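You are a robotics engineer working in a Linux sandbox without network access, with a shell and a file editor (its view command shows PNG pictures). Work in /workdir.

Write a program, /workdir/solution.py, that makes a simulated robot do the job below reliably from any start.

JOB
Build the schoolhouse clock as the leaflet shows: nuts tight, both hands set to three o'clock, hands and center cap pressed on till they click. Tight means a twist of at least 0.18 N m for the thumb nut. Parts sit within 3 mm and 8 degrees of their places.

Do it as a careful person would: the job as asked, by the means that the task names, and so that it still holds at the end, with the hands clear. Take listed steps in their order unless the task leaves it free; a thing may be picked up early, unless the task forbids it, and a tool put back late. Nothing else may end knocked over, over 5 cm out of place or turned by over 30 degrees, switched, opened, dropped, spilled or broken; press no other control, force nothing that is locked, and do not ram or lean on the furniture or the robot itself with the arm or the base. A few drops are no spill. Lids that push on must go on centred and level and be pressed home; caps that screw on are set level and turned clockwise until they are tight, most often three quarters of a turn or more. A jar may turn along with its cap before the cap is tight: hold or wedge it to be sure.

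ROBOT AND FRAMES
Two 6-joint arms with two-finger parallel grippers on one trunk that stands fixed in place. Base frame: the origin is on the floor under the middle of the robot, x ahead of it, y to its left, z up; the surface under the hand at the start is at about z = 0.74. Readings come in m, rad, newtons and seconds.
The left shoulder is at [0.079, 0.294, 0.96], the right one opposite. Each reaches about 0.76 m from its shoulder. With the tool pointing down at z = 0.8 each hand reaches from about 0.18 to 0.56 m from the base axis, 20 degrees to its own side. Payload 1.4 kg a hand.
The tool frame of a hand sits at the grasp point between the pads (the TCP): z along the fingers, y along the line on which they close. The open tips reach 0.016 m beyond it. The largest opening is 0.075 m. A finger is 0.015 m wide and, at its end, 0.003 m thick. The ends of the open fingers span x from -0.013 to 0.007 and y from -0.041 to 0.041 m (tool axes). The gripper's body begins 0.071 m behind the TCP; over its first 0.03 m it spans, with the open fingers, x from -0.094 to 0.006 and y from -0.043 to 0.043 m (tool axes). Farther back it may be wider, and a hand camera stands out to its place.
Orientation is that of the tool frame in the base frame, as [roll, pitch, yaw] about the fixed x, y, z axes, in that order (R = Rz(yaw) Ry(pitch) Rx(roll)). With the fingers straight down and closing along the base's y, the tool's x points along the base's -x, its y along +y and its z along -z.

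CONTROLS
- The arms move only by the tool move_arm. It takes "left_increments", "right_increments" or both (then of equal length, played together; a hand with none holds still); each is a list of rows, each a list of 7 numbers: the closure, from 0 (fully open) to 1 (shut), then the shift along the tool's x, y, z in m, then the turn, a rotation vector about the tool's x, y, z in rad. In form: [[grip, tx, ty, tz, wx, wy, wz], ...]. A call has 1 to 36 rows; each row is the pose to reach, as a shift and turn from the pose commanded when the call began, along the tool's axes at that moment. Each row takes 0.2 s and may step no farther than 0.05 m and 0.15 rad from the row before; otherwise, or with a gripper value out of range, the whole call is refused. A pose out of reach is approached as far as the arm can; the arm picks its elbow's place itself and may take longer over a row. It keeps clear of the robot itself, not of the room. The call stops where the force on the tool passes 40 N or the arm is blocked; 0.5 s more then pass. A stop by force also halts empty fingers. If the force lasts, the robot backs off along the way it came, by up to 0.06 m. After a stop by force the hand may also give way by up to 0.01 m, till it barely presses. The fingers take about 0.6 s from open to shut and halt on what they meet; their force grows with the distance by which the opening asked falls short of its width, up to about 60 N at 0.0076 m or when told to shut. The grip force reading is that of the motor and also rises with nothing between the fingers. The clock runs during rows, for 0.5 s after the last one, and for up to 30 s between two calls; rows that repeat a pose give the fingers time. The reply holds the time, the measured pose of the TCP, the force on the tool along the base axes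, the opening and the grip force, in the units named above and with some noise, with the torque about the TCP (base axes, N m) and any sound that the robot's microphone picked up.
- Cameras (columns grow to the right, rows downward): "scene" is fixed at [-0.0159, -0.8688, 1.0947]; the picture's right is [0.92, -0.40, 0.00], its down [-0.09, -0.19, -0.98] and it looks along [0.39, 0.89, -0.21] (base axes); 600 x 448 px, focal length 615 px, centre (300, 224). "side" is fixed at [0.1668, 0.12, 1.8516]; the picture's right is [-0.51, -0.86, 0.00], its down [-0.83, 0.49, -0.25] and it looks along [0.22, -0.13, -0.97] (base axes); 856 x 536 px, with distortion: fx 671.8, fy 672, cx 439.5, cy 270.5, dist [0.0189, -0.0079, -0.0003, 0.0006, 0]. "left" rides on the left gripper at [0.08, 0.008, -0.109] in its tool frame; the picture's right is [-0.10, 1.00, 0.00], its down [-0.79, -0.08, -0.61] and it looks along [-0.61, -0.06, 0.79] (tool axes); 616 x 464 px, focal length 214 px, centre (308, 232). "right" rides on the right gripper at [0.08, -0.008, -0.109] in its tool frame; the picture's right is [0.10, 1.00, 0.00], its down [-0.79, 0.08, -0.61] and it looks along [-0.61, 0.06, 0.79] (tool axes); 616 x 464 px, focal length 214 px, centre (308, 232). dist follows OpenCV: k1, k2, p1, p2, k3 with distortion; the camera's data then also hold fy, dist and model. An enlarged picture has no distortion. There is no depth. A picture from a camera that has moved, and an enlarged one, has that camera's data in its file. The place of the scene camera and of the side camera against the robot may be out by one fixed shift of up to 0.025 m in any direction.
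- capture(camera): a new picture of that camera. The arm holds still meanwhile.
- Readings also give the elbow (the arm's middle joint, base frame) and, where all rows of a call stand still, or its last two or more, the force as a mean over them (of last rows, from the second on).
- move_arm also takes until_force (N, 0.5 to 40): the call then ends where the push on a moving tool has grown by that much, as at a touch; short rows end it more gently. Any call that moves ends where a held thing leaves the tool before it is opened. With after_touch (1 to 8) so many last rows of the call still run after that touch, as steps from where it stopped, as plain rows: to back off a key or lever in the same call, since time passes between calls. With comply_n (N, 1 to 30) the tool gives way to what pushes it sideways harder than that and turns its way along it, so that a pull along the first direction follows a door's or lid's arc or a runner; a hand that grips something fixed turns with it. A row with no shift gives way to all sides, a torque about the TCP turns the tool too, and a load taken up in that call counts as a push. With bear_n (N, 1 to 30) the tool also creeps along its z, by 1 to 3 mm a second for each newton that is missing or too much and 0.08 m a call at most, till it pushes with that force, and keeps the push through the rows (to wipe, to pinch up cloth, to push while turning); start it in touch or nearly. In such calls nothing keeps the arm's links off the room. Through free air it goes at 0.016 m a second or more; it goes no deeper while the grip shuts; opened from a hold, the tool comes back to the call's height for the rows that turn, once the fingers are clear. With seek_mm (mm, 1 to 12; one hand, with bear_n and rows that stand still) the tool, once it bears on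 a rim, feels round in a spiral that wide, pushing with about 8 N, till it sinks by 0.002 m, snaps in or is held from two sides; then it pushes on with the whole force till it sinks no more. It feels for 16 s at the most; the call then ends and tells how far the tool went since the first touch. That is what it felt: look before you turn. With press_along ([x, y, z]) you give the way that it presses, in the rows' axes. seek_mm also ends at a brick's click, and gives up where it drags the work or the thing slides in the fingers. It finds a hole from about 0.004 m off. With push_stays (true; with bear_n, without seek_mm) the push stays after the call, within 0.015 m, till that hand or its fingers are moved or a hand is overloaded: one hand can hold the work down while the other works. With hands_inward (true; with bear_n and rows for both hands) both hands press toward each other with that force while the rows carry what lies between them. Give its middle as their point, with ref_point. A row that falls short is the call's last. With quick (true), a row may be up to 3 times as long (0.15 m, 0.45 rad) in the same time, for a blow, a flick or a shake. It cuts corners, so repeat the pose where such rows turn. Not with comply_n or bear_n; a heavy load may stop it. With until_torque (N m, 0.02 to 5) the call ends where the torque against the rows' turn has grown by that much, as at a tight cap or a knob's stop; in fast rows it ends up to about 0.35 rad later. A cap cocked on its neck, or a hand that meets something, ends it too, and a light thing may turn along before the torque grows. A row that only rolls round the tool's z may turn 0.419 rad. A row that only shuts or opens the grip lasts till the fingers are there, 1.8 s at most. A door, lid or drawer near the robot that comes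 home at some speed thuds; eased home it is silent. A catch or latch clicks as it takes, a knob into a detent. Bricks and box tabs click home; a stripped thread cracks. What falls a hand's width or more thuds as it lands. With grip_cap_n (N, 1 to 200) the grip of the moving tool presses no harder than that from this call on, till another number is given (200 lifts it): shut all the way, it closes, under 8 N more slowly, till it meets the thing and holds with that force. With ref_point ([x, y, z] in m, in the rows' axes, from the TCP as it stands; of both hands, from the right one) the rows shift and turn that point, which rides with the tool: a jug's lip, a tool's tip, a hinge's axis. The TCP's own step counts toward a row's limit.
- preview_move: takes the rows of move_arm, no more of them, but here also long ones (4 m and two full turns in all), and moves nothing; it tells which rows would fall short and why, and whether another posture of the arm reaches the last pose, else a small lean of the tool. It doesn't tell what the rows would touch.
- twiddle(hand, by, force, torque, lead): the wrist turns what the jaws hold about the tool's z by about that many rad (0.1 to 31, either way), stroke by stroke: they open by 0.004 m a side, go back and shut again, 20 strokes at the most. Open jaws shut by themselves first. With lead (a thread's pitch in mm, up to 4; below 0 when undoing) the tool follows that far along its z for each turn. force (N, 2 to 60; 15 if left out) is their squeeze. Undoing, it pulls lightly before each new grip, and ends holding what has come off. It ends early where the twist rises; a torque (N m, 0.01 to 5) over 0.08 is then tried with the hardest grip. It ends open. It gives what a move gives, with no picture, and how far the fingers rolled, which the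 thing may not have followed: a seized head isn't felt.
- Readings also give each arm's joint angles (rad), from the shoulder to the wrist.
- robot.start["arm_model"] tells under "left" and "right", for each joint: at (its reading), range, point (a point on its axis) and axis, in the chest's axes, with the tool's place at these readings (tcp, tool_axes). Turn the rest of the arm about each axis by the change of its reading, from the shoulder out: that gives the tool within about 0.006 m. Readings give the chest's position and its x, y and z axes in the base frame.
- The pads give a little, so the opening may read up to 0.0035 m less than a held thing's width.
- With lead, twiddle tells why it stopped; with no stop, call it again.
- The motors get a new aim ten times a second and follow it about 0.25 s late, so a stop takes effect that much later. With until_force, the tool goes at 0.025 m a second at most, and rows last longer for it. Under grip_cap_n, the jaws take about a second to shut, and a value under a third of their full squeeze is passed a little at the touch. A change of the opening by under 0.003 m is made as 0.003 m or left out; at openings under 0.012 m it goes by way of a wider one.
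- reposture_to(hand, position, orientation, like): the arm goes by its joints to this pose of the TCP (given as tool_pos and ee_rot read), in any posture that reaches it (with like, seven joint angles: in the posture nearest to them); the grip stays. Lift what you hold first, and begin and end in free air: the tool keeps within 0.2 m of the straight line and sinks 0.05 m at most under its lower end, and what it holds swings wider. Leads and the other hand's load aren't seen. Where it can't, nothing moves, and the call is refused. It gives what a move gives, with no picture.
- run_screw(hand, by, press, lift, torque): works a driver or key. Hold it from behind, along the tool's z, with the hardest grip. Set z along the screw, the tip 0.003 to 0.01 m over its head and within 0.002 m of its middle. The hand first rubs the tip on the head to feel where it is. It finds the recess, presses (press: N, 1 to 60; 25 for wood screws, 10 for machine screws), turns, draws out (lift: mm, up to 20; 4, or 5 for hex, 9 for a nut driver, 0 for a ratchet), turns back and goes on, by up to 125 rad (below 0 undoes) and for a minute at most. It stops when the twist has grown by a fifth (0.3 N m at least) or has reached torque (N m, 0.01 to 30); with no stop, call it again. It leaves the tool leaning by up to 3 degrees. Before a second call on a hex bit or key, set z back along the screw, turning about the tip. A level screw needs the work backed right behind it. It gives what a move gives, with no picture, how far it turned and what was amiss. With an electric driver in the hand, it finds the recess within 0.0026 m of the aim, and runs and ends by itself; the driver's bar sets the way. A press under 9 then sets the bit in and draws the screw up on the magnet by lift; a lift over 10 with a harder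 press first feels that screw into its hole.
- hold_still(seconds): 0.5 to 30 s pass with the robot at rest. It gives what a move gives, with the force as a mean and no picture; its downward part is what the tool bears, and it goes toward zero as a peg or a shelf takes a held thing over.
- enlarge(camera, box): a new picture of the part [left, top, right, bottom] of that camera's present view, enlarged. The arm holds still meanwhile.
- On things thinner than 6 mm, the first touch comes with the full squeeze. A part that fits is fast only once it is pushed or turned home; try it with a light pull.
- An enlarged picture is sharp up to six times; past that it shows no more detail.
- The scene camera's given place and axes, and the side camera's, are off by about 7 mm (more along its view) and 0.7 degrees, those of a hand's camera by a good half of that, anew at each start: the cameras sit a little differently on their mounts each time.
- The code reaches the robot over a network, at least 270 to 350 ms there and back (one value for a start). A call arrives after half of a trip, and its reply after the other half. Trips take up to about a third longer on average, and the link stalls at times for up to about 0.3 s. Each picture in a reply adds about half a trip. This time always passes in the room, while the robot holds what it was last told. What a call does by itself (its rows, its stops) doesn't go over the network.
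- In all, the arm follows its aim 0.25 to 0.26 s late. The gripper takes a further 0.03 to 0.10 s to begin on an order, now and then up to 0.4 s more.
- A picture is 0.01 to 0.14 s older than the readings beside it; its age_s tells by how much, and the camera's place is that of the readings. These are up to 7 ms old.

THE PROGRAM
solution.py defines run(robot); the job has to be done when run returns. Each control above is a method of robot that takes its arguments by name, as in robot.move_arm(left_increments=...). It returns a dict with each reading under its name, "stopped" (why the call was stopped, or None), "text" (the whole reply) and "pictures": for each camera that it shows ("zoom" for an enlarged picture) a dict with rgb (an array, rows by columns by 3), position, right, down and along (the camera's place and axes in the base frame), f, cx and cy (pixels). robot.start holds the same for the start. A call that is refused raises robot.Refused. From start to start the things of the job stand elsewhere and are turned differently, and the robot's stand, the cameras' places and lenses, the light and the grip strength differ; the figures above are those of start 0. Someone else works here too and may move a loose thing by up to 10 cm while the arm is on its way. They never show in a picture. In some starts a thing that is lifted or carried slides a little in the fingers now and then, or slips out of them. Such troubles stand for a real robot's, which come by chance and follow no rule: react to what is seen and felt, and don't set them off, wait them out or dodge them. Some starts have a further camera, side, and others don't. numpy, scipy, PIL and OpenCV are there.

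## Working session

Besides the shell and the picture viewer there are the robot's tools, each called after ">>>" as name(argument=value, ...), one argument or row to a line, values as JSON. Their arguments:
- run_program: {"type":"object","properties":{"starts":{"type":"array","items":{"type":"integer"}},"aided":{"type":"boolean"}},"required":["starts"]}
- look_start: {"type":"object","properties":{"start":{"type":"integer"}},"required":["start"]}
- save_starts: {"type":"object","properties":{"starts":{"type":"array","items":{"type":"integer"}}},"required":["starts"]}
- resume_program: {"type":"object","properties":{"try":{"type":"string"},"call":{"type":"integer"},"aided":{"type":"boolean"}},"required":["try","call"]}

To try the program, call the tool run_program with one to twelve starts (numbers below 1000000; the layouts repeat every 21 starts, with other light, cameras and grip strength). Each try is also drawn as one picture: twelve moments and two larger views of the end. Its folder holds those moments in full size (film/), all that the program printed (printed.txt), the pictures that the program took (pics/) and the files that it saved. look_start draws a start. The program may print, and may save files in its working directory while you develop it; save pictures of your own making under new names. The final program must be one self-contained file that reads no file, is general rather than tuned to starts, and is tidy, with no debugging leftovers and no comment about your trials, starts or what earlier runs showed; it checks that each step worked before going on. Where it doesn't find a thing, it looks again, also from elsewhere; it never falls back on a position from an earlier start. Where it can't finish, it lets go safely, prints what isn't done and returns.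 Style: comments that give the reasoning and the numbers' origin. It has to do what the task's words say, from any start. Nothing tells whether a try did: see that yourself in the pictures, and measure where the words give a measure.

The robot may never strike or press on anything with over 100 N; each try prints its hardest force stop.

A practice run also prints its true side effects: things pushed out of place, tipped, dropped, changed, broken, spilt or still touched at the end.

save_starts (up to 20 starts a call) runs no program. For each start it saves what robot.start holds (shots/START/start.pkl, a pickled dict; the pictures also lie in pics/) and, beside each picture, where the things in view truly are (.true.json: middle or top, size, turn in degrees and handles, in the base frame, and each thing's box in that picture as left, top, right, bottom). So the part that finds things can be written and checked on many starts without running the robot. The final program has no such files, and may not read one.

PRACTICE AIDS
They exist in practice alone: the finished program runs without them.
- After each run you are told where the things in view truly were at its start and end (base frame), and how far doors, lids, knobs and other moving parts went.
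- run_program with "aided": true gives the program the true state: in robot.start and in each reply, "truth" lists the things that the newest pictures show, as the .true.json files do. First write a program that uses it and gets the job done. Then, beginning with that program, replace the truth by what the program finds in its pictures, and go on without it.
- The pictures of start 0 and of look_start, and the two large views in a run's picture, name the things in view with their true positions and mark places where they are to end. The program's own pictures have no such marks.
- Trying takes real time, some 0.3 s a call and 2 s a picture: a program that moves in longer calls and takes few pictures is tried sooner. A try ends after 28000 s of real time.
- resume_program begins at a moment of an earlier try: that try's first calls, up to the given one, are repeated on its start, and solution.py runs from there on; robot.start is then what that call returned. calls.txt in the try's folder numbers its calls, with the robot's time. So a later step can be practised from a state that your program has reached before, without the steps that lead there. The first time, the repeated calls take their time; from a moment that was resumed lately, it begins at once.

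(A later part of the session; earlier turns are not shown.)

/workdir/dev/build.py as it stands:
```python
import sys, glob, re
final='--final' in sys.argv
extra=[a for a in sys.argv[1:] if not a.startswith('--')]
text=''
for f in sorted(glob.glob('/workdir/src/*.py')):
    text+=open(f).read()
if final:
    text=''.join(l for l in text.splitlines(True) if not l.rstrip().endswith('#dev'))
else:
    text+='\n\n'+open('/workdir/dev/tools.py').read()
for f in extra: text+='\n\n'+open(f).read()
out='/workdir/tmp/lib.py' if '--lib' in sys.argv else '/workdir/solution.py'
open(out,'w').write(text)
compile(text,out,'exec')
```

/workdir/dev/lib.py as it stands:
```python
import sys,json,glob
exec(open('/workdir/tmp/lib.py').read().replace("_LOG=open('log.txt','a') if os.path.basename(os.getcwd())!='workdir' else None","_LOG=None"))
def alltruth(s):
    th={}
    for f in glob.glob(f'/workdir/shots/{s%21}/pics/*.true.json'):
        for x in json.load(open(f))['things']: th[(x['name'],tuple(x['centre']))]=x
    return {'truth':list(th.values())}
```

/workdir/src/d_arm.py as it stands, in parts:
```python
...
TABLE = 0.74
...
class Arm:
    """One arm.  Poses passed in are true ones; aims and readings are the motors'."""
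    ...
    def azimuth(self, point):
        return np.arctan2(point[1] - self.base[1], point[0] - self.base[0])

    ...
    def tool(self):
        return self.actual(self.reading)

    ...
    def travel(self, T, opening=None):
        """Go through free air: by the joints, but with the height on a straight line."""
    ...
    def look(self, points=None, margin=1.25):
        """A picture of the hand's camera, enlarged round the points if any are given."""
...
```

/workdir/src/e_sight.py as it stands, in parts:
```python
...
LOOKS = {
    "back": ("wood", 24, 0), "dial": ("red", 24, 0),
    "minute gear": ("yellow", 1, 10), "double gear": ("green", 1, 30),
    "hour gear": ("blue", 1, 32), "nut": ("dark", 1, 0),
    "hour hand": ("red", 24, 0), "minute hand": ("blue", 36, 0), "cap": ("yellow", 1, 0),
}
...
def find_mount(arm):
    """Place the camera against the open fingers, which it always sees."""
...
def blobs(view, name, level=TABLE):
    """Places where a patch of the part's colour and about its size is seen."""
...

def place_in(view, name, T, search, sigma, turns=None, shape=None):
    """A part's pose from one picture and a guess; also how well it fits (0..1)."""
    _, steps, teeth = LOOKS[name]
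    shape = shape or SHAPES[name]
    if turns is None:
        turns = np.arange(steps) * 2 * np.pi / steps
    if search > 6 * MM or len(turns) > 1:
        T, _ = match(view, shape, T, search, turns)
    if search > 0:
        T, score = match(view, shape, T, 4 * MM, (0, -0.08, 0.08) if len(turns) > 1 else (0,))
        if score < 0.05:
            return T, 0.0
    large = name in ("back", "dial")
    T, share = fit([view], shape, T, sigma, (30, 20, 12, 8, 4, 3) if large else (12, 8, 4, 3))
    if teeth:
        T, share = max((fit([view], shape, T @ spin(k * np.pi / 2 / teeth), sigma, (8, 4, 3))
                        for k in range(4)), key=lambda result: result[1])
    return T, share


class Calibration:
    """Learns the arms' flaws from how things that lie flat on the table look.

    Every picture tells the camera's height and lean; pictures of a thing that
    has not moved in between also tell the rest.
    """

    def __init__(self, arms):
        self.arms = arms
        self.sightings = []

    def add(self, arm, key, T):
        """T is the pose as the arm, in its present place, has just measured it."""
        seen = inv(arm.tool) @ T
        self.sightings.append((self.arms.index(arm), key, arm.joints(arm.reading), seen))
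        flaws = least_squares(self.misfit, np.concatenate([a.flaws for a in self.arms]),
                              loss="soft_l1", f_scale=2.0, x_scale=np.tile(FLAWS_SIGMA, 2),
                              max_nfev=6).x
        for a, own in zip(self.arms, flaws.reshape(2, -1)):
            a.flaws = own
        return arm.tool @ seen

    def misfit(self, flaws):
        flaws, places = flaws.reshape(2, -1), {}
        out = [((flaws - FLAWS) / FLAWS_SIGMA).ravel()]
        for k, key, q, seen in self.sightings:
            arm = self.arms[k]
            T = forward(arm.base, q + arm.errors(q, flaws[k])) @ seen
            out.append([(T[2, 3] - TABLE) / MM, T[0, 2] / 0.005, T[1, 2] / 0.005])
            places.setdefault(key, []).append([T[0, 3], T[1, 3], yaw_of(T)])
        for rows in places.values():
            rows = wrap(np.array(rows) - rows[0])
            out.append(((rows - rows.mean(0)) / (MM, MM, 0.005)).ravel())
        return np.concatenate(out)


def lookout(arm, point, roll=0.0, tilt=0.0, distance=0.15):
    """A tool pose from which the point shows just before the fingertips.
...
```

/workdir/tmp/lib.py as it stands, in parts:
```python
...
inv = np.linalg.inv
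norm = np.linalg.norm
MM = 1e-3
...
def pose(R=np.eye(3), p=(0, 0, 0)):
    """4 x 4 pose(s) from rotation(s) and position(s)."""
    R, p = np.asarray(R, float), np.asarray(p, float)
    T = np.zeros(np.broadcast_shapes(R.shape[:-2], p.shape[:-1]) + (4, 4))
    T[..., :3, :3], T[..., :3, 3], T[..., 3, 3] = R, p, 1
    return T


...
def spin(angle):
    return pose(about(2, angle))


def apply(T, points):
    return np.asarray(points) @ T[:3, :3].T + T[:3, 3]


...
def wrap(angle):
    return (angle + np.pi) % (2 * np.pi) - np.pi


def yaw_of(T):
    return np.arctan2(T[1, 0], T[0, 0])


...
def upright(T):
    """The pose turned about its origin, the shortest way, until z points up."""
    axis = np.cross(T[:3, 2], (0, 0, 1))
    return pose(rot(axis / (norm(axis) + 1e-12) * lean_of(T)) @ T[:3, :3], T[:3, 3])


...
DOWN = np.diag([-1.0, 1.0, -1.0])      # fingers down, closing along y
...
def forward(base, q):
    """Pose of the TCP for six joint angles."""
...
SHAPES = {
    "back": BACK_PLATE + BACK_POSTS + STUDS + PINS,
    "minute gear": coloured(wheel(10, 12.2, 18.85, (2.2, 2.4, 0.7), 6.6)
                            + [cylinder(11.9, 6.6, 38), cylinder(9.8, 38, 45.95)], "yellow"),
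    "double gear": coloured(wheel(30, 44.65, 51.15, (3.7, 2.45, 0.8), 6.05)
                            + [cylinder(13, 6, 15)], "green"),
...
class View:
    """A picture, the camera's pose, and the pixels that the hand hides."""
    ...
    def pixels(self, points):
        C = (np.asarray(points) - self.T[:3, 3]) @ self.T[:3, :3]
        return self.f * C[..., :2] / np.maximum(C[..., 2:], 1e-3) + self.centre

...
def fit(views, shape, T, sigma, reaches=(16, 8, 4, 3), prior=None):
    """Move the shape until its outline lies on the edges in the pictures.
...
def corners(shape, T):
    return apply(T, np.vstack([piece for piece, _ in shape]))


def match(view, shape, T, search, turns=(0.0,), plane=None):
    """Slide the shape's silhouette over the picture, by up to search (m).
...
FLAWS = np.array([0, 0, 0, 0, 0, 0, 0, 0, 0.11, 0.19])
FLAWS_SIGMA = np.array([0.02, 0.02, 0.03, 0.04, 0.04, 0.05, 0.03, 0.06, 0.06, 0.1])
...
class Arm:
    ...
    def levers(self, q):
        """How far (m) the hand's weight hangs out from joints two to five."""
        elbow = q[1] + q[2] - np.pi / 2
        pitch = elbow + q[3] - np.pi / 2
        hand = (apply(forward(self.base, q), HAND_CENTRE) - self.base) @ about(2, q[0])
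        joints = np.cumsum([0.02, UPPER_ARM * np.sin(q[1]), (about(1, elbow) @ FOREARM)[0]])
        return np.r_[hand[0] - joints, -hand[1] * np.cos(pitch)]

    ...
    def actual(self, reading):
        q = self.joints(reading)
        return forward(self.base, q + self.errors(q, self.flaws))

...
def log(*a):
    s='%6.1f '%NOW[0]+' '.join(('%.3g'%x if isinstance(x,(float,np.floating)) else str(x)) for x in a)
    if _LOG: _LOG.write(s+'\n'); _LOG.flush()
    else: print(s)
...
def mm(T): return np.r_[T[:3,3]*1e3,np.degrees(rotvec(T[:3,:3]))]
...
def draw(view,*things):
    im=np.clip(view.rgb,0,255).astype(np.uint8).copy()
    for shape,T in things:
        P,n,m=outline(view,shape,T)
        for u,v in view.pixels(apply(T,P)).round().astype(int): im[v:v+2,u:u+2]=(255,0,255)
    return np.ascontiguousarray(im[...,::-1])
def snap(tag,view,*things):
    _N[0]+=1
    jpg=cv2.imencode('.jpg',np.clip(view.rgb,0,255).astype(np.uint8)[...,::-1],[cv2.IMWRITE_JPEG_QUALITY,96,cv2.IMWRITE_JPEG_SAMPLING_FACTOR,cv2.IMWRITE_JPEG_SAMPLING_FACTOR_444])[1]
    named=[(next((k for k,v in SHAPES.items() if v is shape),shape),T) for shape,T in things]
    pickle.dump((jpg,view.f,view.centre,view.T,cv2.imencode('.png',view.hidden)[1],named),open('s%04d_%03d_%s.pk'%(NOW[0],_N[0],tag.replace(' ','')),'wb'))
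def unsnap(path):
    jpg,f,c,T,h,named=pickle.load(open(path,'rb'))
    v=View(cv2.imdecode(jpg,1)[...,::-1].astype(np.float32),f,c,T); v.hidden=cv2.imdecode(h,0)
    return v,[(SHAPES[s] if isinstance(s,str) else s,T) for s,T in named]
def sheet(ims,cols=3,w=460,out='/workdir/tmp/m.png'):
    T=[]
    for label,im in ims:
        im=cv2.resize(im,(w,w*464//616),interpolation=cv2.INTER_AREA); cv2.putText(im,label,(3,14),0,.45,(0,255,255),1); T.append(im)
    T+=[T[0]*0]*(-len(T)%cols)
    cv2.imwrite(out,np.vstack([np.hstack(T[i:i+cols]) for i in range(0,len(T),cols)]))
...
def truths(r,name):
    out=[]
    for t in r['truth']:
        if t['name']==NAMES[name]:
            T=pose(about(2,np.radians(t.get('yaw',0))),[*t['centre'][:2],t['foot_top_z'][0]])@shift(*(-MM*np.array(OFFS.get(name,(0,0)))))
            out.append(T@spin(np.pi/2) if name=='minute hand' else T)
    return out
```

```bash
cd /workdir && python3 - <<'EOF'
s=open('src/e_sight.py').read()
a=s.index('def place_in'); b=s.index('class Calibration')
s=s[:a]+'''def place_in(view, name, T, search, sigma, turns=None, shape=None):
    """A part's pose from one picture and a guess; also how well it fits (0..1).

    The guess may be off by search (m) and by these turns (any turn if None).
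    """
    _, steps, teeth = LOOKS[name]
    shape, large = shape or SHAPES[name], name in ("back", "dial")
    guesses = [T]
    if turns is None and steps > 1:
        T, score = match(view, shape, T, search, np.arange(steps) * 2 * np.pi / steps)
        if score < 0:
            return T, 0.0
        # A house looks much the same after a quarter turn, so all four are fitted.
        guesses = [T @ spin(k * np.pi / 2) for k in range(4 if large else 1)]
        search, turns = (0.03 if large else 0), (0, -0.1, 0.1)
    results = []
    for T in guesses:
        if search > 5 * MM:
            T, _ = match(view, shape, T, search, turns or (0,))
        T, score = match(view, shape, T, 4 * MM)
        if score < 0.05:
            results.append((T, 0.0))
            continue
        T, share = fit([view], shape, T, sigma, (30, 20, 12, 8, 4, 3) if large else (12, 8, 4, 3))
        results.append((T, share))
        results += [fit([view], shape, T @ spin(k * np.pi / 2 / teeth), sigma, (8, 4, 3))
                    for k in range(1, 4 if teeth else 0)]
    return max(results, key=lambda result: result[1])


'''+s[b:]
s=s.replace('''        seen = inv(arm.tool) @ T
        self.sightings''','''        seen = inv(arm.tool @ arm.mount) @ T
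        self.sightings''').replace("        return arm.tool @ seen\n","        return arm.tool @ arm.mount @ seen\n").replace("flaws[k])) @ seen","flaws[k])) @ arm.mount @ seen")
open('src/e_sight.py','w').write(s)
EOF
cat > dev/x15.py <<'EOF'
LOOSE=[.02,.02,.02,.06,.06,.15]
VIEWS=[(0,0,.35,.28),(0,1.3,.25,.17),(0,-1.3,.25,.17),(0,0,0,.12),(0,.5,.7,.2),(-.1,0,0,.24),(.12,0,.6,.32)]
def run(robot):
    arms=[Arm(robot,'left'),Arm(robot,'right')]; C=Calibration(arms); back=None; data=[]
    park=lambda A: A.travel(pose(DOWN,A.base+(.16,0,.04)))
    for A in arms: park(A)
    for A in arms:
        for k,(ahead,roll,tilt,d) in enumerate(VIEWS):
            p=np.array([.48,.03,TABLE]) if back is None else apply(back,(0,.015,0))
            az=A.azimuth(p); p=p+ahead*np.array([np.cos(az),np.sin(az),0])
            A.travel(lookout(A,p,roll,tilt,d))
            if k==0: find_mount(A)
            whole=A.look(); t=time.process_time()
            data.append(dict(side=A.side,reading=A.reading,mount=A.mount,rgb=whole.rgb.astype(np.uint8),f=whole.f,centre=whole.centre,hidden=whole.hidden))
            if back is None:
                back,sh=max((place_in(whole,'back',T,.05,LOOSE) for T in blobs(whole,'back')),key=lambda r:r[1]); log('first',sh,mm(back))
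                guess=back
            else: guess=back
            v=A.look(corners(SHAPES['back'],guess),1.6 if k<3 else 1.25)
            T,sh=place_in(v,'back',guess,.05 if k<4 else .015,LOOSE,(0,-.1,.1))
            snap('back',v,(SHAPES['back'],T))
            if sh>.6:
                b=C.add(A,'back',T); back=upright(b); back[2,3]=TABLE
            log(A.side,k,sh,mm(T),A.flaws*1e3,time.process_time()-t)
            if k>=5:
                whole.T=A.tool@A.mount; found=[]; t=time.process_time()
                for name in LOOKS:
                    if name=='back': continue
                    for T in blobs(whole,name):
                        big=name=='dial'
                        T,sc=match(whole,SHAPES[name],T,.05 if big else .02,np.arange(LOOKS[name][1])*2*np.pi/LOOKS[name][1])
                        if sc<.1: continue
                        v=A.look(corners(SHAPES[name],T),1.4 if big else 2)
                        G,sh=place_in(v,name,T,.01,[.01,.01,.002,.01,.01,.3])
                        snap('cand'+name,v,(SHAPES[name],G))
                        found.append((name,G,sc,sh,match(v,SHAPES[name],G,.002)[1]))
                data[-1]['found']=found; log('scan',len(found),time.process_time()-t)
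        park(A)
    pickle.dump(dict(data=data,sightings=C.sightings,flaws=[A.flaws for A in arms],back=back),open('survey.pkl','wb'))
EOF
python3 dev/build.py dev/x15.py
```

```text
(no output)
```

>>> run_program(
  starts=[5,13,17,18],
)

```text
start 5: the program ran to its end; ended at 131 s after 136 calls; force stops 0; side effects: none; picture: runs/024_start5/film.png
truly, at the start (base frame, m): clock back middle [0.496, -0.114, 0.77], turned -135.0 degrees; minute gear middle [0.345, -0.042, 0.763], turned 151.0 degrees; double gear middle [0.435, -0.241, 0.747], turned 24.0 degrees; hour gear middle [0.418, 0.053, 0.755], turned 48.0 degrees; clock dial middle [0.658, 0.007, 0.746], turned 137.0 degrees; thumb nut middle [0.453, -0.372, 0.745], turned 106.0 degrees; thumb nut middle [0.407, -0.023, 0.745], turned 130.0 degrees; thumb nut middle [0.536, -0.253, 0.745], turned -157.0 degrees; short hour hand middle [0.283, -0.091, 0.744], turned 15.0 degrees; long minute hand middle [0.493, 0.113, 0.744], turned -122.0 degrees; center cap middle [0.37, -0.32, 0.745], turned 28.0 degrees; yellow bead middle [0.223, -0.316, 0.748], turned -135.0 degrees; red bead middle [0.269, -0.363, 0.748], turned -135.0 degrees; blue bead middle [0.176, -0.269, 0.748], turned -135.0 degrees; blue bead middle [0.176, -0.363, 0.748], turned -135.0 degrees; red bead middle [0.223, -0.409, 0.748], turned -135.0 degrees
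truly, at the end (base frame, m): clock back middle [0.496, -0.114, 0.77], turned -135.0 degrees; minute gear middle [0.345, -0.042, 0.763], turned 151.0 degrees; double gear middle [0.435, -0.241, 0.747], turned 24.0 degrees; hour gear middle [0.418, 0.053, 0.755], turned 48.0 degrees; clock dial middle [0.658, 0.007, 0.746], turned 137.0 degrees; thumb nut middle [0.453, -0.372, 0.745], turned 106.0 degrees; thumb nut middle [0.407, -0.023, 0.745], turned 130.0 degrees; thumb nut middle [0.536, -0.253, 0.745], turned -157.0 degrees; short hour hand middle [0.283, -0.091, 0.744], turned 15.0 degrees; long minute hand middle [0.493, 0.113, 0.744], turned -122.0 degrees; center cap middle [0.37, -0.32, 0.745], turned 28.0 degrees; yellow bead middle [0.223, -0.316, 0.748], turned -135.0 degrees; blue bead middle [0.176, -0.269, 0.748], turned -135.0 degrees; red bead middle [0.269, -0.363, 0.748], turned -135.0 degrees; blue bead middle [0.176, -0.363, 0.748], turned -135.0 degrees; red bead middle [0.223, -0.409, 0.748], turned -135.0 degrees

start 13: the program ran to its end; ended at 129 s after 120 calls; force stops 0; side effects: none; picture: runs/024_start13/film.png
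truly, at the start (base frame, m): clock back middle [0.595, 0.167, 0.77], turned -176.0 degrees; minute gear middle [0.469, 0.137, 0.763], turned 10.0 degrees; double gear middle [0.391, -0.084, 0.747], turned 13.0 degrees; hour gear middle [0.565, -0.01, 0.755], turned -177.0 degrees; clock dial middle [0.557, 0.41, 0.746], turned -31.0 degrees; thumb nut middle [0.362, 0.051, 0.745], turned 135.0 degrees; thumb nut middle [0.52, -0.118, 0.745], turned -99.0 degrees; thumb nut middle [0.393, 0.117, 0.745], turned -116.0 degrees; short hour hand middle [0.479, 0.026, 0.744], turned 161.0 degrees; long minute hand middle [0.358, 0.345, 0.744], turned -58.0 degrees; center cap middle [0.377, -0.021, 0.745], turned -121.0 degrees; blue bead middle [0.415, -0.166, 0.748], turned -90.0 degrees; yellow bead middle [0.415, -0.232, 0.748], turned -90.0 degrees; yellow bead middle [0.481, -0.166, 0.748], turned -90.0 degrees; blue bead middle [0.481, -0.232, 0.748], turned -90.0 degrees; red bead middle [0.415, -0.298, 0.748], turned -90.0 degrees
truly, at the end (base frame, m): clock back middle [0.595, 0.167, 0.77], turned -176.0 degrees; minute gear middle [0.469, 0.137, 0.763], turned 10.0 degrees; double gear middle [0.391, -0.084, 0.747], turned 13.0 degrees; hour gear middle [0.565, -0.01, 0.755], turned -177.0 degrees; clock dial middle [0.557, 0.41, 0.746], turned -31.0 degrees; thumb nut middle [0.362, 0.051, 0.745], turned 135.0 degrees; thumb nut middle [0.52, -0.118, 0.745], turned -99.0 degrees; thumb nut middle [0.393, 0.117, 0.745], turned -116.0 degrees; short hour hand middle [0.479, 0.026, 0.744], turned 161.0 degrees; long minute hand middle [0.358, 0.345, 0.744], turned -58.0 degrees; center cap middle [0.377, -0.021, 0.745], turned -121.0 degrees; red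 bead middle [0.415, -0.298, 0.748], turned -90.0 degrees; yellow bead middle [0.415, -0.232, 0.748], turned -90.0 degrees; top bar middle [0.4, -0.45, 0.748], turned -90.0 degrees; blue bead middle [0.415, -0.166, 0.748], turned -90.0 degrees; green bead middle [0.481, -0.298, 0.748], turned -90.0 degrees

start 17: the program ran to its end; ended at 134 s after 131 calls; force stops 0; side effects: none; picture: runs/024_start17/film.png
truly, at the start (base frame, m): clock back middle [0.563, 0.087, 0.77], turned -90.0 degrees; minute gear middle [0.447, -0.119, 0.763], turned -179.0 degrees; double gear middle [0.507, -0.073, 0.747], turned -64.0 degrees; hour gear middle [0.696, -0.078, 0.755], turned -3.0 degrees; clock dial middle [0.569, 0.288, 0.746], turned 6.0 degrees; thumb nut middle [0.394, -0.025, 0.745], turned 66.0 degrees; thumb nut middle [0.678, -0.159, 0.745], turned -139.0 degrees; thumb nut middle [0.732, 0.001, 0.745], turned -130.0 degrees; short hour hand middle [0.407, 0.114, 0.744], turned 1.0 degrees; long minute hand middle [0.421, 0.371, 0.744], turned -121.0 degrees; center cap middle [0.484, -0.159, 0.745], turned 143.0 degrees; top bar middle [0.45, -0.5, 0.748], turned -90.0 degrees; red bead middle [0.465, -0.348, 0.748], turned -90.0 degrees; middle beam middle [0.515, -0.5, 0.746], turned -90.0 degrees; yellow bead middle [0.465, -0.282, 0.748], turned -90.0 degrees; green bead middle [0.531, -0.348, 0.748], turned -90.0 degrees
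truly, at the end (base frame, m): clock back middle [0.563, 0.087, 0.77], turned -90.0 degrees; minute gear middle [0.447, -0.119, 0.763], turned -179.0 degrees; double gear middle [0.507, -0.073, 0.747], turned -64.0 degrees; hour gear middle [0.696, -0.078, 0.755], turned -3.0 degrees; clock dial middle [0.569, 0.288, 0.746], turned 6.0 degrees; thumb nut middle [0.394, -0.025, 0.745], turned 66.0 degrees; thumb nut middle [0.678, -0.159, 0.745], turned -139.0 degrees; thumb nut middle [0.732, 0.001, 0.745], turned -130.0 degrees; short hour hand middle [0.407, 0.114, 0.744], turned 1.0 degrees; long minute hand middle [0.421, 0.371, 0.744], turned -121.0 degrees; center cap middle [0.484, -0.159, 0.745], turned 143.0 degrees; yellow bead middle [0.465, -0.282, 0.748], turned -90.0 degrees; red bead middle [0.465, -0.348, 0.748], turned -90.0 degrees; blue bead middle [0.465, -0.216, 0.748], turned -90.0 degrees; top bar middle [0.45, -0.5, 0.748], turned -90.0 degrees; blue bead middle [0.531, -0.282, 0.748], turned -90.0 degrees

start 18: the program ran to its end; ended at 141 s after 157 calls; force stops 0; side effects: none; picture: runs/024_start18/film.png
truly, at the start (base frame, m): clock back middle [0.531, 0.02, 0.77], turned -90.0 degrees; minute gear middle [0.713, -0.245, 0.763], turned 126.0 degrees; double gear middle [0.582, -0.19, 0.747], turned -169.0 degrees; hour gear middle [0.494, -0.152, 0.755], turned 152.0 degrees; clock dial middle [0.545, 0.232, 0.746], turned 100.0 degrees; thumb nut middle [0.496, -0.267, 0.745], turned -114.0 degrees; thumb nut middle [0.375, -0.258, 0.745], turned -12.0 degrees; thumb nut middle [0.408, 0.046, 0.745], turned 99.0 degrees; short hour hand middle [0.658, 0.021, 0.744], turned 91.0 degrees; long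 minute hand middle [0.354, -0.014, 0.744], turned -19.0 degrees; center cap middle [0.396, 0.114, 0.745], turned -164.0 degrees; blue bead middle [0.415, -0.316, 0.748], turned -90.0 degrees; yellow bead middle [0.481, -0.316, 0.748], turned -90.0 degrees; yellow bead middle [0.415, -0.382, 0.748], turned -90.0 degrees; red bead middle [0.547, -0.316, 0.748], turned -90.0 degrees; blue bead middle [0.481, -0.382, 0.748], turned -90.0 degrees
truly, at the end (base frame, m): clock back middle [0.531, 0.02, 0.77], turned -90.0 degrees; minute gear middle [0.713, -0.245, 0.763], turned 126.0 degrees; double gear middle [0.582, -0.19, 0.747], turned -169.0 degrees; hour gear middle [0.494, -0.152, 0.755], turned 152.0 degrees; clock dial middle [0.545, 0.232, 0.746], turned 100.0 degrees; thumb nut middle [0.496, -0.267, 0.745], turned -114.0 degrees; thumb nut middle [0.375, -0.258, 0.745], turned -12.0 degrees; thumb nut middle [0.408, 0.046, 0.745], turned 99.0 degrees; short hour hand middle [0.658, 0.021, 0.744], turned 91.0 degrees; long minute hand middle [0.354, -0.014, 0.744], turned -19.0 degrees; center cap middle [0.396, 0.114, 0.745], turned -164.0 degrees; blue bead middle [0.415, -0.316, 0.748], turned -90.0 degrees; yellow bead middle [0.415, -0.382, 0.748], turned -90.0 degrees; red bead middle [0.415, -0.448, 0.748], turned -90.0 degrees; yellow bead middle [0.481, -0.316, 0.748], turned -90.0 degrees; blue bead middle [0.481, -0.382, 0.748], turned -90.0 degrees
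```

```bash
cd /workdir; ls runs | tail -4; cut -c1-190 runs/024_start5/log.txt;  cut -c1-190 runs/024_start13/log.txt
```

```text
024_start13
024_start17
024_start18
024_start5
   7.6 mount 0.949 [-0.72 -1.22 -0.54  0.01  0.03 -0.17]
   7.6 first 0.792 [ 470.74  -89.2   726.28   -1.71    2.67 -135.98]
   7.6 left 0 0.88 [ 470.55  -88.76  726.52   -1.66    2.74 -136.04] [  0.01  -3.71 -10.22 -24.81  -2.67   1.51  -3.39 -11.44 107.95 190.  ] 0.26
  12.9 left 1 0.737 [ 489.06 -101.51  742.25    0.35    0.14 -135.88] [  0.    -1.75 -21.22 -24.93  -0.81  14.09  16.3  -13.31 110.06 187.33] 0.0767
  21.2 left 2 0.872 [ 490.51 -103.86  740.65   -0.9    -0.05 -135.4 ] [ -0.13  -6.75 -18.7  -27.26  -0.17  10.79  21.94  -5.74 110.76 147.47] 0.0846
  26.3 left 3 0.885 [ 493.1  -101.62  741.09   -0.22   -0.4  -135.13] [ -0.1   -8.54 -24.72 -25.78   3.74  16.01  30.27   3.6  123.57 145.36] 0.11
  30.1 left 4 0.879 [ 495.78 -101.52  740.98   -0.04   -0.29 -134.59] [ -0.19 -16.39 -16.23 -33.92   4.76  17.86  26.44  31.76 149.46 136.89] 0.122
  34.2 left 5 0.884 [ 491.84 -100.7   740.79    0.13   -0.29 -135.09] [ -0.19 -15.25 -12.9  -33.08   5.19  19.28  22.61  24.54 134.59 139.14] 0.127
  34.2 scan 33 2.01
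  54.5 left 6 0.793 [ 489.67  -99.49  738.94   -0.25   -0.06 -134.76] [ -0.21 -15.62  -6.44 -32.81   4.54  16.75  23.04   3.47 117.56 137.38] 0.115
  54.5 scan 17 0.968
  72.1 mount 0.979 [-2.91  1.89 -3.57 -0.05  0.21 -0.05]
  72.1 right 0 0.84 [ 496.31  -73.19  749.64    5.79    3.25 -136.55] [ -4.96   4.08   3.68  39.54 -45.17  36.53   3.54   4.2  113.37 190.01] 0.147
  77.8 right 1 0.854 [ 476.76 -101.52  740.62    1.98    0.1  -135.49] [-34.74   2.65  -1.89  75.99 -36.38  32.18   4.41  -1.58 117.78 167.6 ] 0.193
  86.2 right 2 0.883 [ 473.54 -121.86  739.74   -0.41   -0.48 -137.84] [-36.13  -7.97  13.14  69.34 -35.58  30.34  -4.07  16.43 118.03 111.73] 0.17
  91.3 right 3 0.858 [ 473.24 -115.93  741.87    0.34   -0.19 -137.29] [-36.08  -1.62  -0.84  77.33 -32.06  37.58  21.18 -17.89  85.61 112.53] 0.218
  96.7 right 4 0.838 [ 473.8  -116.32  743.83    0.07    0.4  -137.37] [-39.48  -3.42   4.39  73.62 -31.78  39.18   8.81   4.57  83.34 108.61] 0.199
 102.5 right 5 0.85 [ 472.52 -121.47  739.98   -0.15    0.25 -137.34] [-39.31  -4.2    3.1   72.72 -31.73  40.03  10.    10.98  91.6   98.39] 0.181
 102.5 scan 25 1.1
 119.2 right 6 0.828 [ 473.41 -122.45  739.9    -0.16    0.24 -137.66] [-36.8   -6.47   6.59  72.   -33.08  36.19  11.47   7.03  91.82  82.85] 0.17
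 119.2 scan 13 0.77
   8.9 mount 0.964 [ 2.03 -2.22 -6.75 -0.17  0.01  0.01]
   8.9 first 0.857 [ 580.3   208.55  730.31   -1.97    1.57 -172.64]
   8.9 left 0 0.889 [ 579.34  208.24  731.35   -2.25    1.75 -172.68] [  0.01  -5.68 -10.69 -11.77   1.83  -0.53  -5.19 -12.08 108.99 190.  ] 0.524
  15.9 left 1 0.736 [ 605.09  195.24  740.99   -0.5     1.97 -172.35] [ -0.93  -8.1   -5.81 -17.54 -29.79 -68.09   0.17  -7.53 111.6  166.97] 0.0727
  23.9 left 2 0.895 [ 600.05  182.11  742.25   -0.42   -0.28 -177.27] [ -0.06  -9.51  -6.63 -20.46 -29.96 -67.02   8.47  -6.61 109.79 104.35] 0.102
  29.2 left 3 0.861 [ 601.82  185.34  740.79    0.11    0.17 -176.58] [  0.01 -13.78  -7.47 -22.52 -29.18 -64.75  15.1    7.04 116.62 105.84] 0.102
  33.4 left 4 0.823 [ 602.43  186.1   738.86   -0.28    0.42 -176.29] [  0.11 -25.9    2.08 -27.47 -29.81 -63.08  28.27   8.25 116.35  90.63] 0.107
  38.1 left 5 0.872 [ 599.57  184.07  738.91    0.02    0.08 -176.85] [  0.1  -27.91  -2.31 -27.54 -29.02 -60.92  33.33  20.4  125.69  84.74] 0.119
  38.1 scan 34 2.12
  61.2 left 6 0.865 [ 599.41  184.19  738.74    0.02   -0.01 -176.55] [  0.06 -25.61   1.98 -26.56 -29.66 -62.86  30.05  -1.07 124.43  80.46] 0.12
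  61.2 scan 15 0.856
  79.3 mount 0.955 [ 2.85 -1.86 -2.64 -0.59  0.49 -0.12]
  79.3 right 0 0.822 [ 597.    188.73  736.43    0.58   -1.06 -176.06] [-15.7   -2.48  -2.57   4.8   14.23  -2.77  -2.74  -3.35 110.81 190.  ] 0.145
  85.3 right 1 0.861 [ 600.13  185.08  741.89   -0.31   -0.22 -176.56] [-15.57   0.5   -8.51   3.39  17.65   1.16   6.59 -10.6  112.27 189.66] 0.17
  93.8 right 2 0.797 [ 603.15  185.08  739.66    0.56   -0.32 -176.92] [-15.81  -7.55   0.06   1.32  17.29  -1.     8.09  -2.64 109.73 122.14] 0.175
  99.1 right 3 0.831 [ 599.29  187.5   741.3    -0.06    0.1  -176.39] [-17.55  -5.9   -9.39   3.05  21.32   3.57  14.87   1.56 120.79 121.92] 0.2
 102.5 right 4 0.783 [ 600.86  187.41  741.35    0.08    0.05 -176.15] [-17.96  -6.85  -7.75   0.83  21.14   2.97  13.46   8.66 123.24 118.71] 0.171
 106.1 right 5 0.836 [ 603.45  185.29  740.68    0.16    0.21 -176.47] [-18.86  -2.03  -5.9    4.29  24.57   6.92   8.    -8.05 104.79 115.73] 0.19
 106.1 scan 15 0.686
 117.8 right 6 0.789 [ 603.25  184.02  738.5    -0.1    -0.22 -176.4 ] [-17.19  -3.61  -0.22   5.97  22.99   3.87  11.66 -29.45  93.95 107.91] 0.175
 117.8 scan 8 0.629
```

```bash
cd /workdir && python3 dev/build.py --lib && cat > tmp/t.py <<'EOF'
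exec(open('/workdir/dev/lib.py').read())
for s in (5,13,17,18):
    S=pickle.load(open(f'/workdir/runs/024_start{s}/survey.pkl','rb')); tr=alltruth(s)
    print(s,'back',mm(inv(truths(tr,'back')[0])@S['back']))
    res={}
    for d in S['data']:
        for name,G,sc,sh,sc2 in d.get('found',[]):
            e=min(norm((T-G)[:2,3]) for T in truths(tr,name))*1e3
            res.setdefault(name,[]).append((e<30,sh,sc,sc2,e,G[2,3]*1e3-740))
    for name,r in res.items():
        print('  ',name,'TRUE',' '.join('%.2f/%.2f/%.2f(%.0f,%.0f)'%x[1:] for x in r if x[0]),' FALSE',sum(not x[0] for x in r),' '.join('%.2f/%.2f/%.2f(z%.0f)'%(x[1:4]+x[5:]) for x in sorted([x for x in r if not x[0]],reverse=True)[:3]))
EOF
python3 tmp/t.py
```

```text
5 back [21.75  9.24  0.   -0.   -0.   -2.74]
   dial TRUE 0.89/0.57/0.76(13,1) 0.97/0.55/0.71(11,-0)  FALSE 0 
   minute gear TRUE 0.96/0.63/0.84(10,1) 0.98/0.61/0.85(18,0)  FALSE 3 0.11/0.32/0.26(z0) 0.07/0.12/0.07(z0) 0.06/0.13/0.06(z-1)
   double gear TRUE 0.98/0.84/0.92(11,0) 0.98/0.83/0.92(9,-1) 0.92/0.86/0.92(26,-0)  FALSE 0 
   hour gear TRUE 0.96/0.82/0.89(10,-0) 0.97/0.84/0.94(18,-1) 0.98/0.83/0.94(17,-1)  FALSE 3 0.14/0.23/0.20(z0) 0.13/0.18/0.19(z-1) 0.11/0.30/0.27(z-1)
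   nut TRUE 0.79/0.77/0.53(9,3) 0.79/0.29/0.52(9,3) 1.00/0.85/0.93(12,0) 1.00/0.77/0.93(12,0) 1.00/0.89/0.93(10,0) 0.98/0.87/0.93(10,0) 0.75/0.90/0.94(29,1) 0.83/0.86/0.91(29,1) 0.82/0.90/0.94(19,1) 0.69/0.47/0.90(18,-0)  FALSE 30 0.62/0.69/-0.19(z0) 0.41/0.73/0.58(z0) 0.40/0.75/0.56(z-0)
   hour hand TRUE 0.98/0.61/0.63(9,-0) 0.98/0.55/0.56(17,1)  FALSE 9 0.38/0.64/0.62(z0) 0.34/0.63/0.26(z-0) 0.34/0.74/0.62(z1)
   minute hand TRUE 0.98/0.86/0.82(10,0) 0.99/0.66/0.83(18,-1) 0.99/0.82/0.87(19,-0)  FALSE 6 0.60/0.57/0.64(z0) 0.18/0.54/0.37(z0) 0.14/0.42/0.17(z0)
   cap TRUE 1.00/0.72/0.87(10,0) 0.98/0.73/0.89(9,-0)  FALSE 10 0.36/0.62/0.34(z0) 0.33/0.61/0.24(z1) 0.24/0.56/0.26(z0)
13 back [-9.09  3.05  0.    0.   -0.   -0.49]
   dial TRUE 0.86/0.48/0.76(9,-1) 0.75/0.55/0.76(10,-1)  FALSE 0 
   minute gear TRUE 1.00/0.59/0.82(6,-1) 1.00/0.65/0.85(9,-1)  FALSE 5 0.15/0.47/0.26(z0) 0.14/0.32/0.27(z-0) 0.12/0.26/0.22(z-1)
   double gear TRUE 0.25/0.81/0.84(4,-1)  FALSE 1 0.14/0.47/0.48(z-2)
   hour gear TRUE 0.99/0.78/0.91(7,-2) 0.98/0.78/0.91(8,-1) 1.00/0.76/0.91(10,-1)  FALSE 3 0.20/0.31/0.22(z-0) 0.17/0.25/0.20(z0) 0.12/0.20/0.18(z-0)
   nut TRUE 0.73/0.91/0.93(4,2) 0.71/0.89/0.91(4,2) 1.00/0.87/0.93(5,-1) 0.81/0.90/0.92(2,4) 0.75/0.88/0.90(8,2)  FALSE 24 0.50/0.52/0.67(z0) 0.43/0.65/0.71(z-0) 0.42/0.63/0.67(z-0)
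   hour hand TRUE 0.97/0.62/0.70(6,-1) 0.95/0.60/0.64(9,0)  FALSE 13 0.35/0.71/0.72(z0) 0.34/0.80/0.68(z0) 0.33/0.70/0.79(z-0)
   minute hand TRUE 1.00/0.77/0.86(7,-1)  FALSE 4 0.16/0.77/0.64(z0) 0.11/0.59/0.36(z0) 0.10/0.56/0.36(z0)
   cap TRUE 0.99/0.74/0.89(4,-2)  FALSE 5 0.72/0.67/0.56(z0) 0.63/0.63/0.77(z0) 0.41/0.62/0.52(z0)
17 back [ 7.23 15.32  0.    0.   -0.   -0.44]
   dial TRUE 0.80/0.50/0.76(19,1) 0.82/0.49/0.64(17,0) 0.81/0.53/0.73(20,0)  FALSE 1 0.05/0.53/0.52(z2)
   minute gear TRUE 0.99/0.67/0.87(21,-3) 1.00/0.79/0.89(20,-0)  FALSE 7 0.18/0.25/0.07(z-0) 0.12/0.41/0.26(z-0) 0.12/0.33/0.30(z0)
   double gear TRUE 0.97/0.77/0.91(22,-2) 0.96/0.81/0.92(20,-1) 0.99/0.83/0.91(15,-1)  FALSE 7 0.28/0.50/0.55(z-0) 0.27/0.53/0.54(z-0) 0.23/0.47/0.54(z0)
   hour gear TRUE 0.98/0.68/0.90(25,-3) 0.98/0.71/0.90(23,-2) 0.99/0.75/0.91(18,-2) 0.98/0.84/0.92(19,1)  FALSE 4 0.20/0.28/0.22(z-0) 0.17/0.23/0.18(z-1) 0.14/0.22/0.21(z-1)
   nut TRUE 0.80/0.89/0.93(19,-0) 1.00/0.79/0.93(22,-1) 1.00/0.82/0.93(21,-0) 1.00/0.84/0.93(22,-1) 0.60/0.91/0.92(13,4) 0.96/0.88/0.93(16,-1) 1.00/0.84/0.93(17,-1) 0.99/0.90/0.93(19,2)  FALSE 16 0.36/0.71/0.78(z0) 0.27/0.66/0.73(z0) 0.22/0.43/0.12(z-0)
   hour hand TRUE 0.89/0.62/0.57(18,-0) 1.00/0.71/0.67(14,-0)  FALSE 10 0.47/0.87/0.69(z0) 0.38/0.89/0.68(z0) 0.37/0.71/0.69(z0)
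   minute hand TRUE 0.98/0.73/0.84(17,0) 0.99/0.78/0.84(20,-1)  FALSE 7 0.17/0.59/0.36(z-0) 0.15/0.53/0.44(z0) 0.11/0.72/0.59(z0)
   cap TRUE 1.00/0.68/0.86(20,-0) 0.96/0.76/0.90(20,-0)  FALSE 5 0.31/0.68/0.65(z0) 0.27/0.62/0.72(z0) 0.25/0.30/0.12(z0)
18 back [ 11.05 -12.25   0.    -0.    -0.    -1.43]
   dial TRUE 0.85/0.62/0.79(5,-0) 0.85/0.63/0.77(12,1)  FALSE 1 0.03/0.43/0.28(z0)
   minute gear TRUE 0.94/0.58/0.80(7,-2) 0.97/0.61/0.80(6,-0) 1.00/0.71/0.86(22,-1)  FALSE 11 0.31/0.26/0.16(z0) 0.22/0.50/0.07(z-0) 0.17/0.41/0.22(z0)
   double gear TRUE 0.99/0.78/0.91(7,-1) 0.98/0.86/0.93(20,-1)  FALSE 8 0.36/0.52/0.52(z-1) 0.28/0.54/0.57(z-1) 0.27/0.57/0.54(z-0)
   hour gear TRUE 1.00/0.67/0.87(7,-1) 0.97/0.79/0.91(7,-0) 0.97/0.84/0.91(19,-0)  FALSE 5 0.22/0.34/0.21(z-0) 0.22/0.29/0.21(z-2) 0.19/0.28/0.22(z-1)
   nut TRUE 0.72/0.88/0.68(7,4) 1.00/0.87/0.89(8,0) 1.00/0.83/0.93(8,-0) 0.92/0.90/0.89(8,2) 0.98/0.87/0.94(8,0) 0.78/0.20/0.94(15,3) 0.80/0.90/0.94(15,3)  FALSE 24 0.70/0.36/0.50(z-0) 0.41/0.67/0.67(z-0) 0.36/0.45/0.54(z-0)
   hour hand TRUE 0.97/0.72/0.74(4,-1) 0.99/0.67/0.72(5,-1) 1.00/0.53/0.63(16,-1) 0.97/0.69/0.69(18,0)  FALSE 15 0.40/0.86/0.69(z0) 0.34/0.60/0.64(z0) 0.32/0.80/0.67(z-0)
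   minute hand TRUE 0.75/0.80/0.81(8,1) 0.99/0.86/0.82(16,1)  FALSE 9 0.30/0.73/0.63(z-0) 0.28/0.75/0.56(z-0) 0.22/0.55/0.47(z0)
   cap TRUE 0.71/0.78/0.86(7,-1) 1.00/0.76/0.88(12,-1)  FALSE 11 0.57/0.59/0.55(z-0) 0.52/0.81/0.74(z0) 0.52/0.75/0.70(z0)
```

```bash
cd /workdir && cat > tmp/t.py <<'EOF'
exec(open('/workdir/dev/lib.py').read())
ims=[]
for s in (5,13,17,18):
    S=pickle.load(open(f'/workdir/runs/024_start{s}/survey.pkl','rb')); tr=alltruth(s)
    fs=sorted(glob.glob(f'/workdir/runs/024_start{s}/s*cand*.pk'),key=lambda f:int(f.split('/')[-1].split('_')[1])); F=[x for d in S['data'] for x in d.get('found',[])]
    for f,(name,G,sc,sh,sc2) in zip(fs,F):
        e=min(norm((T-G)[:2,3]) for T in truths(tr,name))*1e3
        if (e<30 and sh<.8) or (e>30 and sh>.55):
            v,th=unsnap(f); im=draw(v,*th); ims.append(('%d %s %.2f e%.0f'%(s,name,sh,e),im))
print(len(ims)); sheet(ims[:20],5,320)
EOF
python3 tmp/t.py
```

```text
21
```

View /workdir/tmp/m.png

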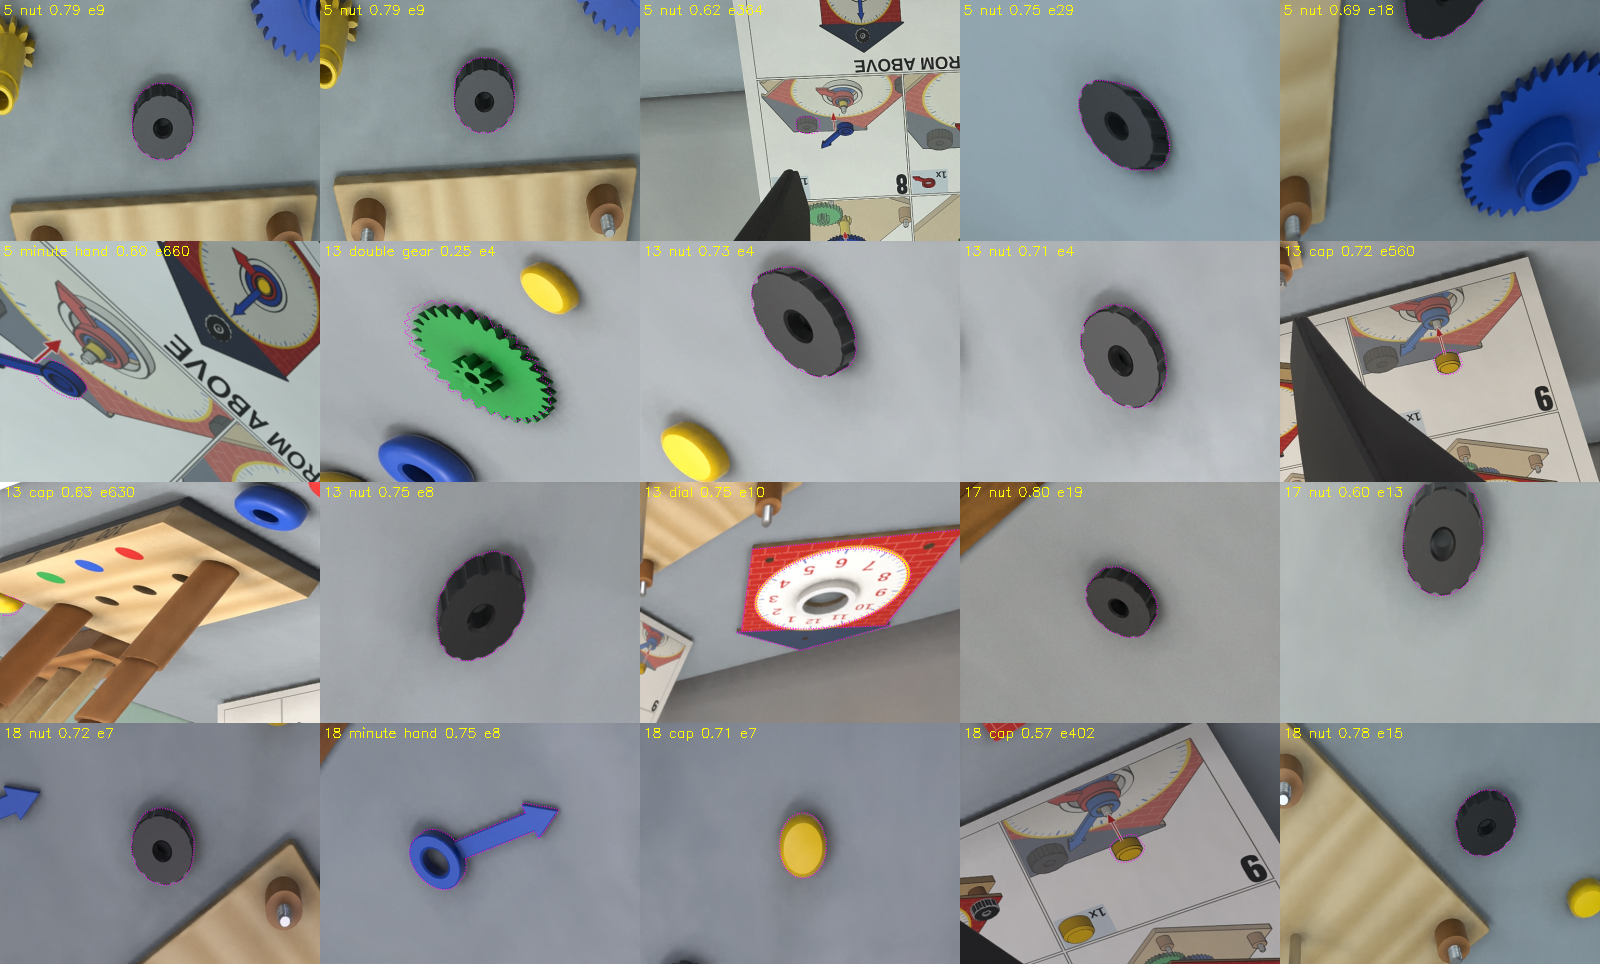

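```bash
cd /workdir && cat > tmp/t.py <<'EOF'
exec(open('/workdir/dev/lib.py').read())
class R: start=pickle.load(open('/workdir/shots/0/start.pkl','rb'))
def err(arm,q,f,model):
    L=arm.levers(q); e=f[:6]+np.r_[0,f[6:10]*L,0]
    if model>=1: e[3]+=f[10]*np.tanh(L[2]/.01); e[4]+=f[11]*np.tanh(L[3]/.008)
    return e
for model in (0,1):
  for s in (5,13,17,18):
    S=pickle.load(open(f'/workdir/runs/024_start{s}/survey.pkl','rb')); tr=alltruth(s)
    arms=[Arm(R,'left'),Arm(R,'right')]
    for A in arms: A.mount=[d['mount'] for d in S['data'] if d['side']==A.side][0]
    P0=np.r_[FLAWS,0,0]; SG=np.r_[.03,FLAWS_SIGMA[1:],.005,.005]
    def poses(x):
        x=x.reshape(2,-1); return [forward(arms[k].base,q+err(arms[k],q,x[k],model))@arms[k].mount@seen for k,_,q,seen in S['sightings']]
    def rows(x):
        r=np.array([[T[0,3]*1e3,T[1,3]*1e3,yaw_of(T)*200,(T[2,3]-TABLE)*1e3,T[0,2]*200,T[1,2]*200] for T in poses(x)])
        r[:,2]=wrap((r[:,2]-r[0,2])/200)*200; r[:,:3]-=r[:,:3].mean(0); return r
    r=least_squares(lambda x:np.r_[((x.reshape(2,-1)-P0)/SG).ravel(),rows(x).ravel()],np.tile(P0,2),x_scale=np.tile(SG,2))
    print(model,s,'rms',rows(r.x).std(0),'max',np.abs(rows(r.x)).max(0),'vs truth',mm(inv(truths(tr,'back')[0])@poses(r.x)[3])[[0,1,5]]); print((r.x.reshape(2,-1)*1e3).round())
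    if model==0: pickle.dump(r.x.reshape(2,-1)[:,:10],open(f'/workdir/runs/024_start{s}/flaws.pkl','wb'))
EOF
python3 tmp/t.py
```

```text
0 5 rms [1.17 1.45 0.82 0.76 0.63 0.73] max [2.11 3.71 1.61 1.63 1.72 1.35] vs truth [20.56  7.94 -2.28]
[[-48. -16.  -6. -34.   6.  19.  23.   5. 121. 128.   0.  -0.]
 [-39.  -9.   8.  72. -32.  37.  15.   7.  86.  73.   0.   0.]]
0 13 rms [0.98 1.22 0.88 0.79 0.46 0.63] max [1.88 1.93 1.51 1.47 1.22 1.47] vs truth [-7.5   0.78 -0.09]
[[  3. -26.   3. -27. -29. -62.  30.  -2. 124.  72.  -0.   0.]
 [-17.  -6.   2.   5.  23.   3.  13. -28.  93. 102.   0.   0.]]
0 17 rms [2.74 1.92 0.57 1.   0.57 0.81] max [8.24 4.59 1.18 2.53 1.3  1.75] vs truth [ 5.95 15.8   0.31]
[[-19. -23.   1. -65.  18.  13.  25. -10.  93. 117.   0.  -0.]
 [-34.  -9. -17.  -6.  15.  79.  31. -10.  87.  69.   0.   0.]]
0 18 rms [1.17 1.22 0.9  1.25 0.54 0.66] max [2.22 2.34 2.16 2.51 1.19 1.25] vs truth [  9.33 -12.46  -1.03]
[[-18. -35.  19.  17.  -8.   3.  41.  13. 113.  83.   0.  -0.]
 [-44.  -3.  -0. 115.  26.  15.  22.  24.  85. 130.   0.   0.]]
1 5 rms [1.   1.3  0.78 0.8  0.53 0.58] max [1.87 3.99 1.64 1.67 1.31 0.97] vs truth [19.05  8.43 -2.23]
[[-45. -14.  -9. -33.   5.  18.  22.   4. 126. 175.  -1.  -4.]
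 [-38.  -0.   0.  71. -33.  37.   6.  10.  83. 157.   2.  -9.]]
1 13 rms [0.95 0.9  0.74 0.78 0.37 0.45] max [1.99 1.71 1.09 1.63 0.83 1.17] vs truth [-8.69  0.59 -0.07]
[[  4. -20.  -3. -25. -30. -62.  27.  -5. 135. 161.  -0.  -8.]
 [-19.  -0.  -4.   8.  24.   4.  11. -33.  95. 167.   0.  -6.]]
1 17 rms [2.38 1.95 0.53 1.01 0.58 0.99] max [7.11 5.61 0.98 2.52 1.39 2.25] vs truth [ 5.1  17.16  0.32]
[[-16. -17.  -4. -62.  18.  11.  21. -12. 101. 170.  -1.  -6.]
 [-34.  -1. -25.  -3.  16.  79.  28. -17.  96. 157.  -0. -10.]]
1 18 rms [1.03 1.06 0.85 1.24 0.45 0.51] max [1.86 2.38 1.89 2.52 0.86 1.15] vs truth [  9.71 -11.2   -1.11]
[[-18. -28.  12.  18.  -8.   1.  36.  11. 122. 159.   0.  -9.]
 [-46.  -0.  -3. 114.  26.  15.  19.  23.  89. 170.   2.  -5.]]
```

```bash
cd /workdir && cat > dev/sv.py <<'EOF'
exec(open('/workdir/dev/lib.py').read())
class R: start=pickle.load(open('/workdir/shots/0/start.pkl','rb'))
def load_views(d):
    S=pickle.load(open(d+'/survey.pkl','rb')); arms={'left':Arm(R,'left'),'right':Arm(R,'right')}
    fl=pickle.load(open(d+'/flaws.pkl','rb')) if os.path.exists(d+'/flaws.pkl') else S['flaws']
    arms['left'].flaws,arms['right'].flaws=fl; V=[]
    for x in S['data']:
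        v=View(x['rgb'].astype(np.float32),x['f'],x['centre'],arms[x['side']].actual(x['reading'])@x['mount']); v.hidden=x['hidden']; V.append(v)
    return S,V
EOF
cat > tmp/t.py <<'EOF'
exec(open('/workdir/dev/sv.py').read())
rows=[]
for s in (5,17):
    S,V=load_views(f'/workdir/runs/024_start{s}')
    X,Y=np.meshgrid(np.arange(.9,.1,-.004),np.arange(.65,-.6,-.004),indexing='ij'); P=np.dstack([X,Y,X*0+TABLE]); ims=[]
    for k in (0,1,2,5,6,7,8,12,13,4):
        v=V[k]; uv=v.pixels(P).astype(np.float32)
        im=cv2.remap(v.rgb*(v.hidden==0)[...,None],uv,None,cv2.INTER_LINEAR).astype(np.uint8)[...,::-1].copy(); cv2.putText(im,str(k),(3,14),0,.5,(0,255,255),1); ims.append(im)
    rows+=[np.hstack(ims[:5]),np.hstack(ims[5:])]
cv2.imwrite('/workdir/tmp/m.png',np.vstack(rows))
EOF
python3 tmp/t.py
```

```text
(no output)
```

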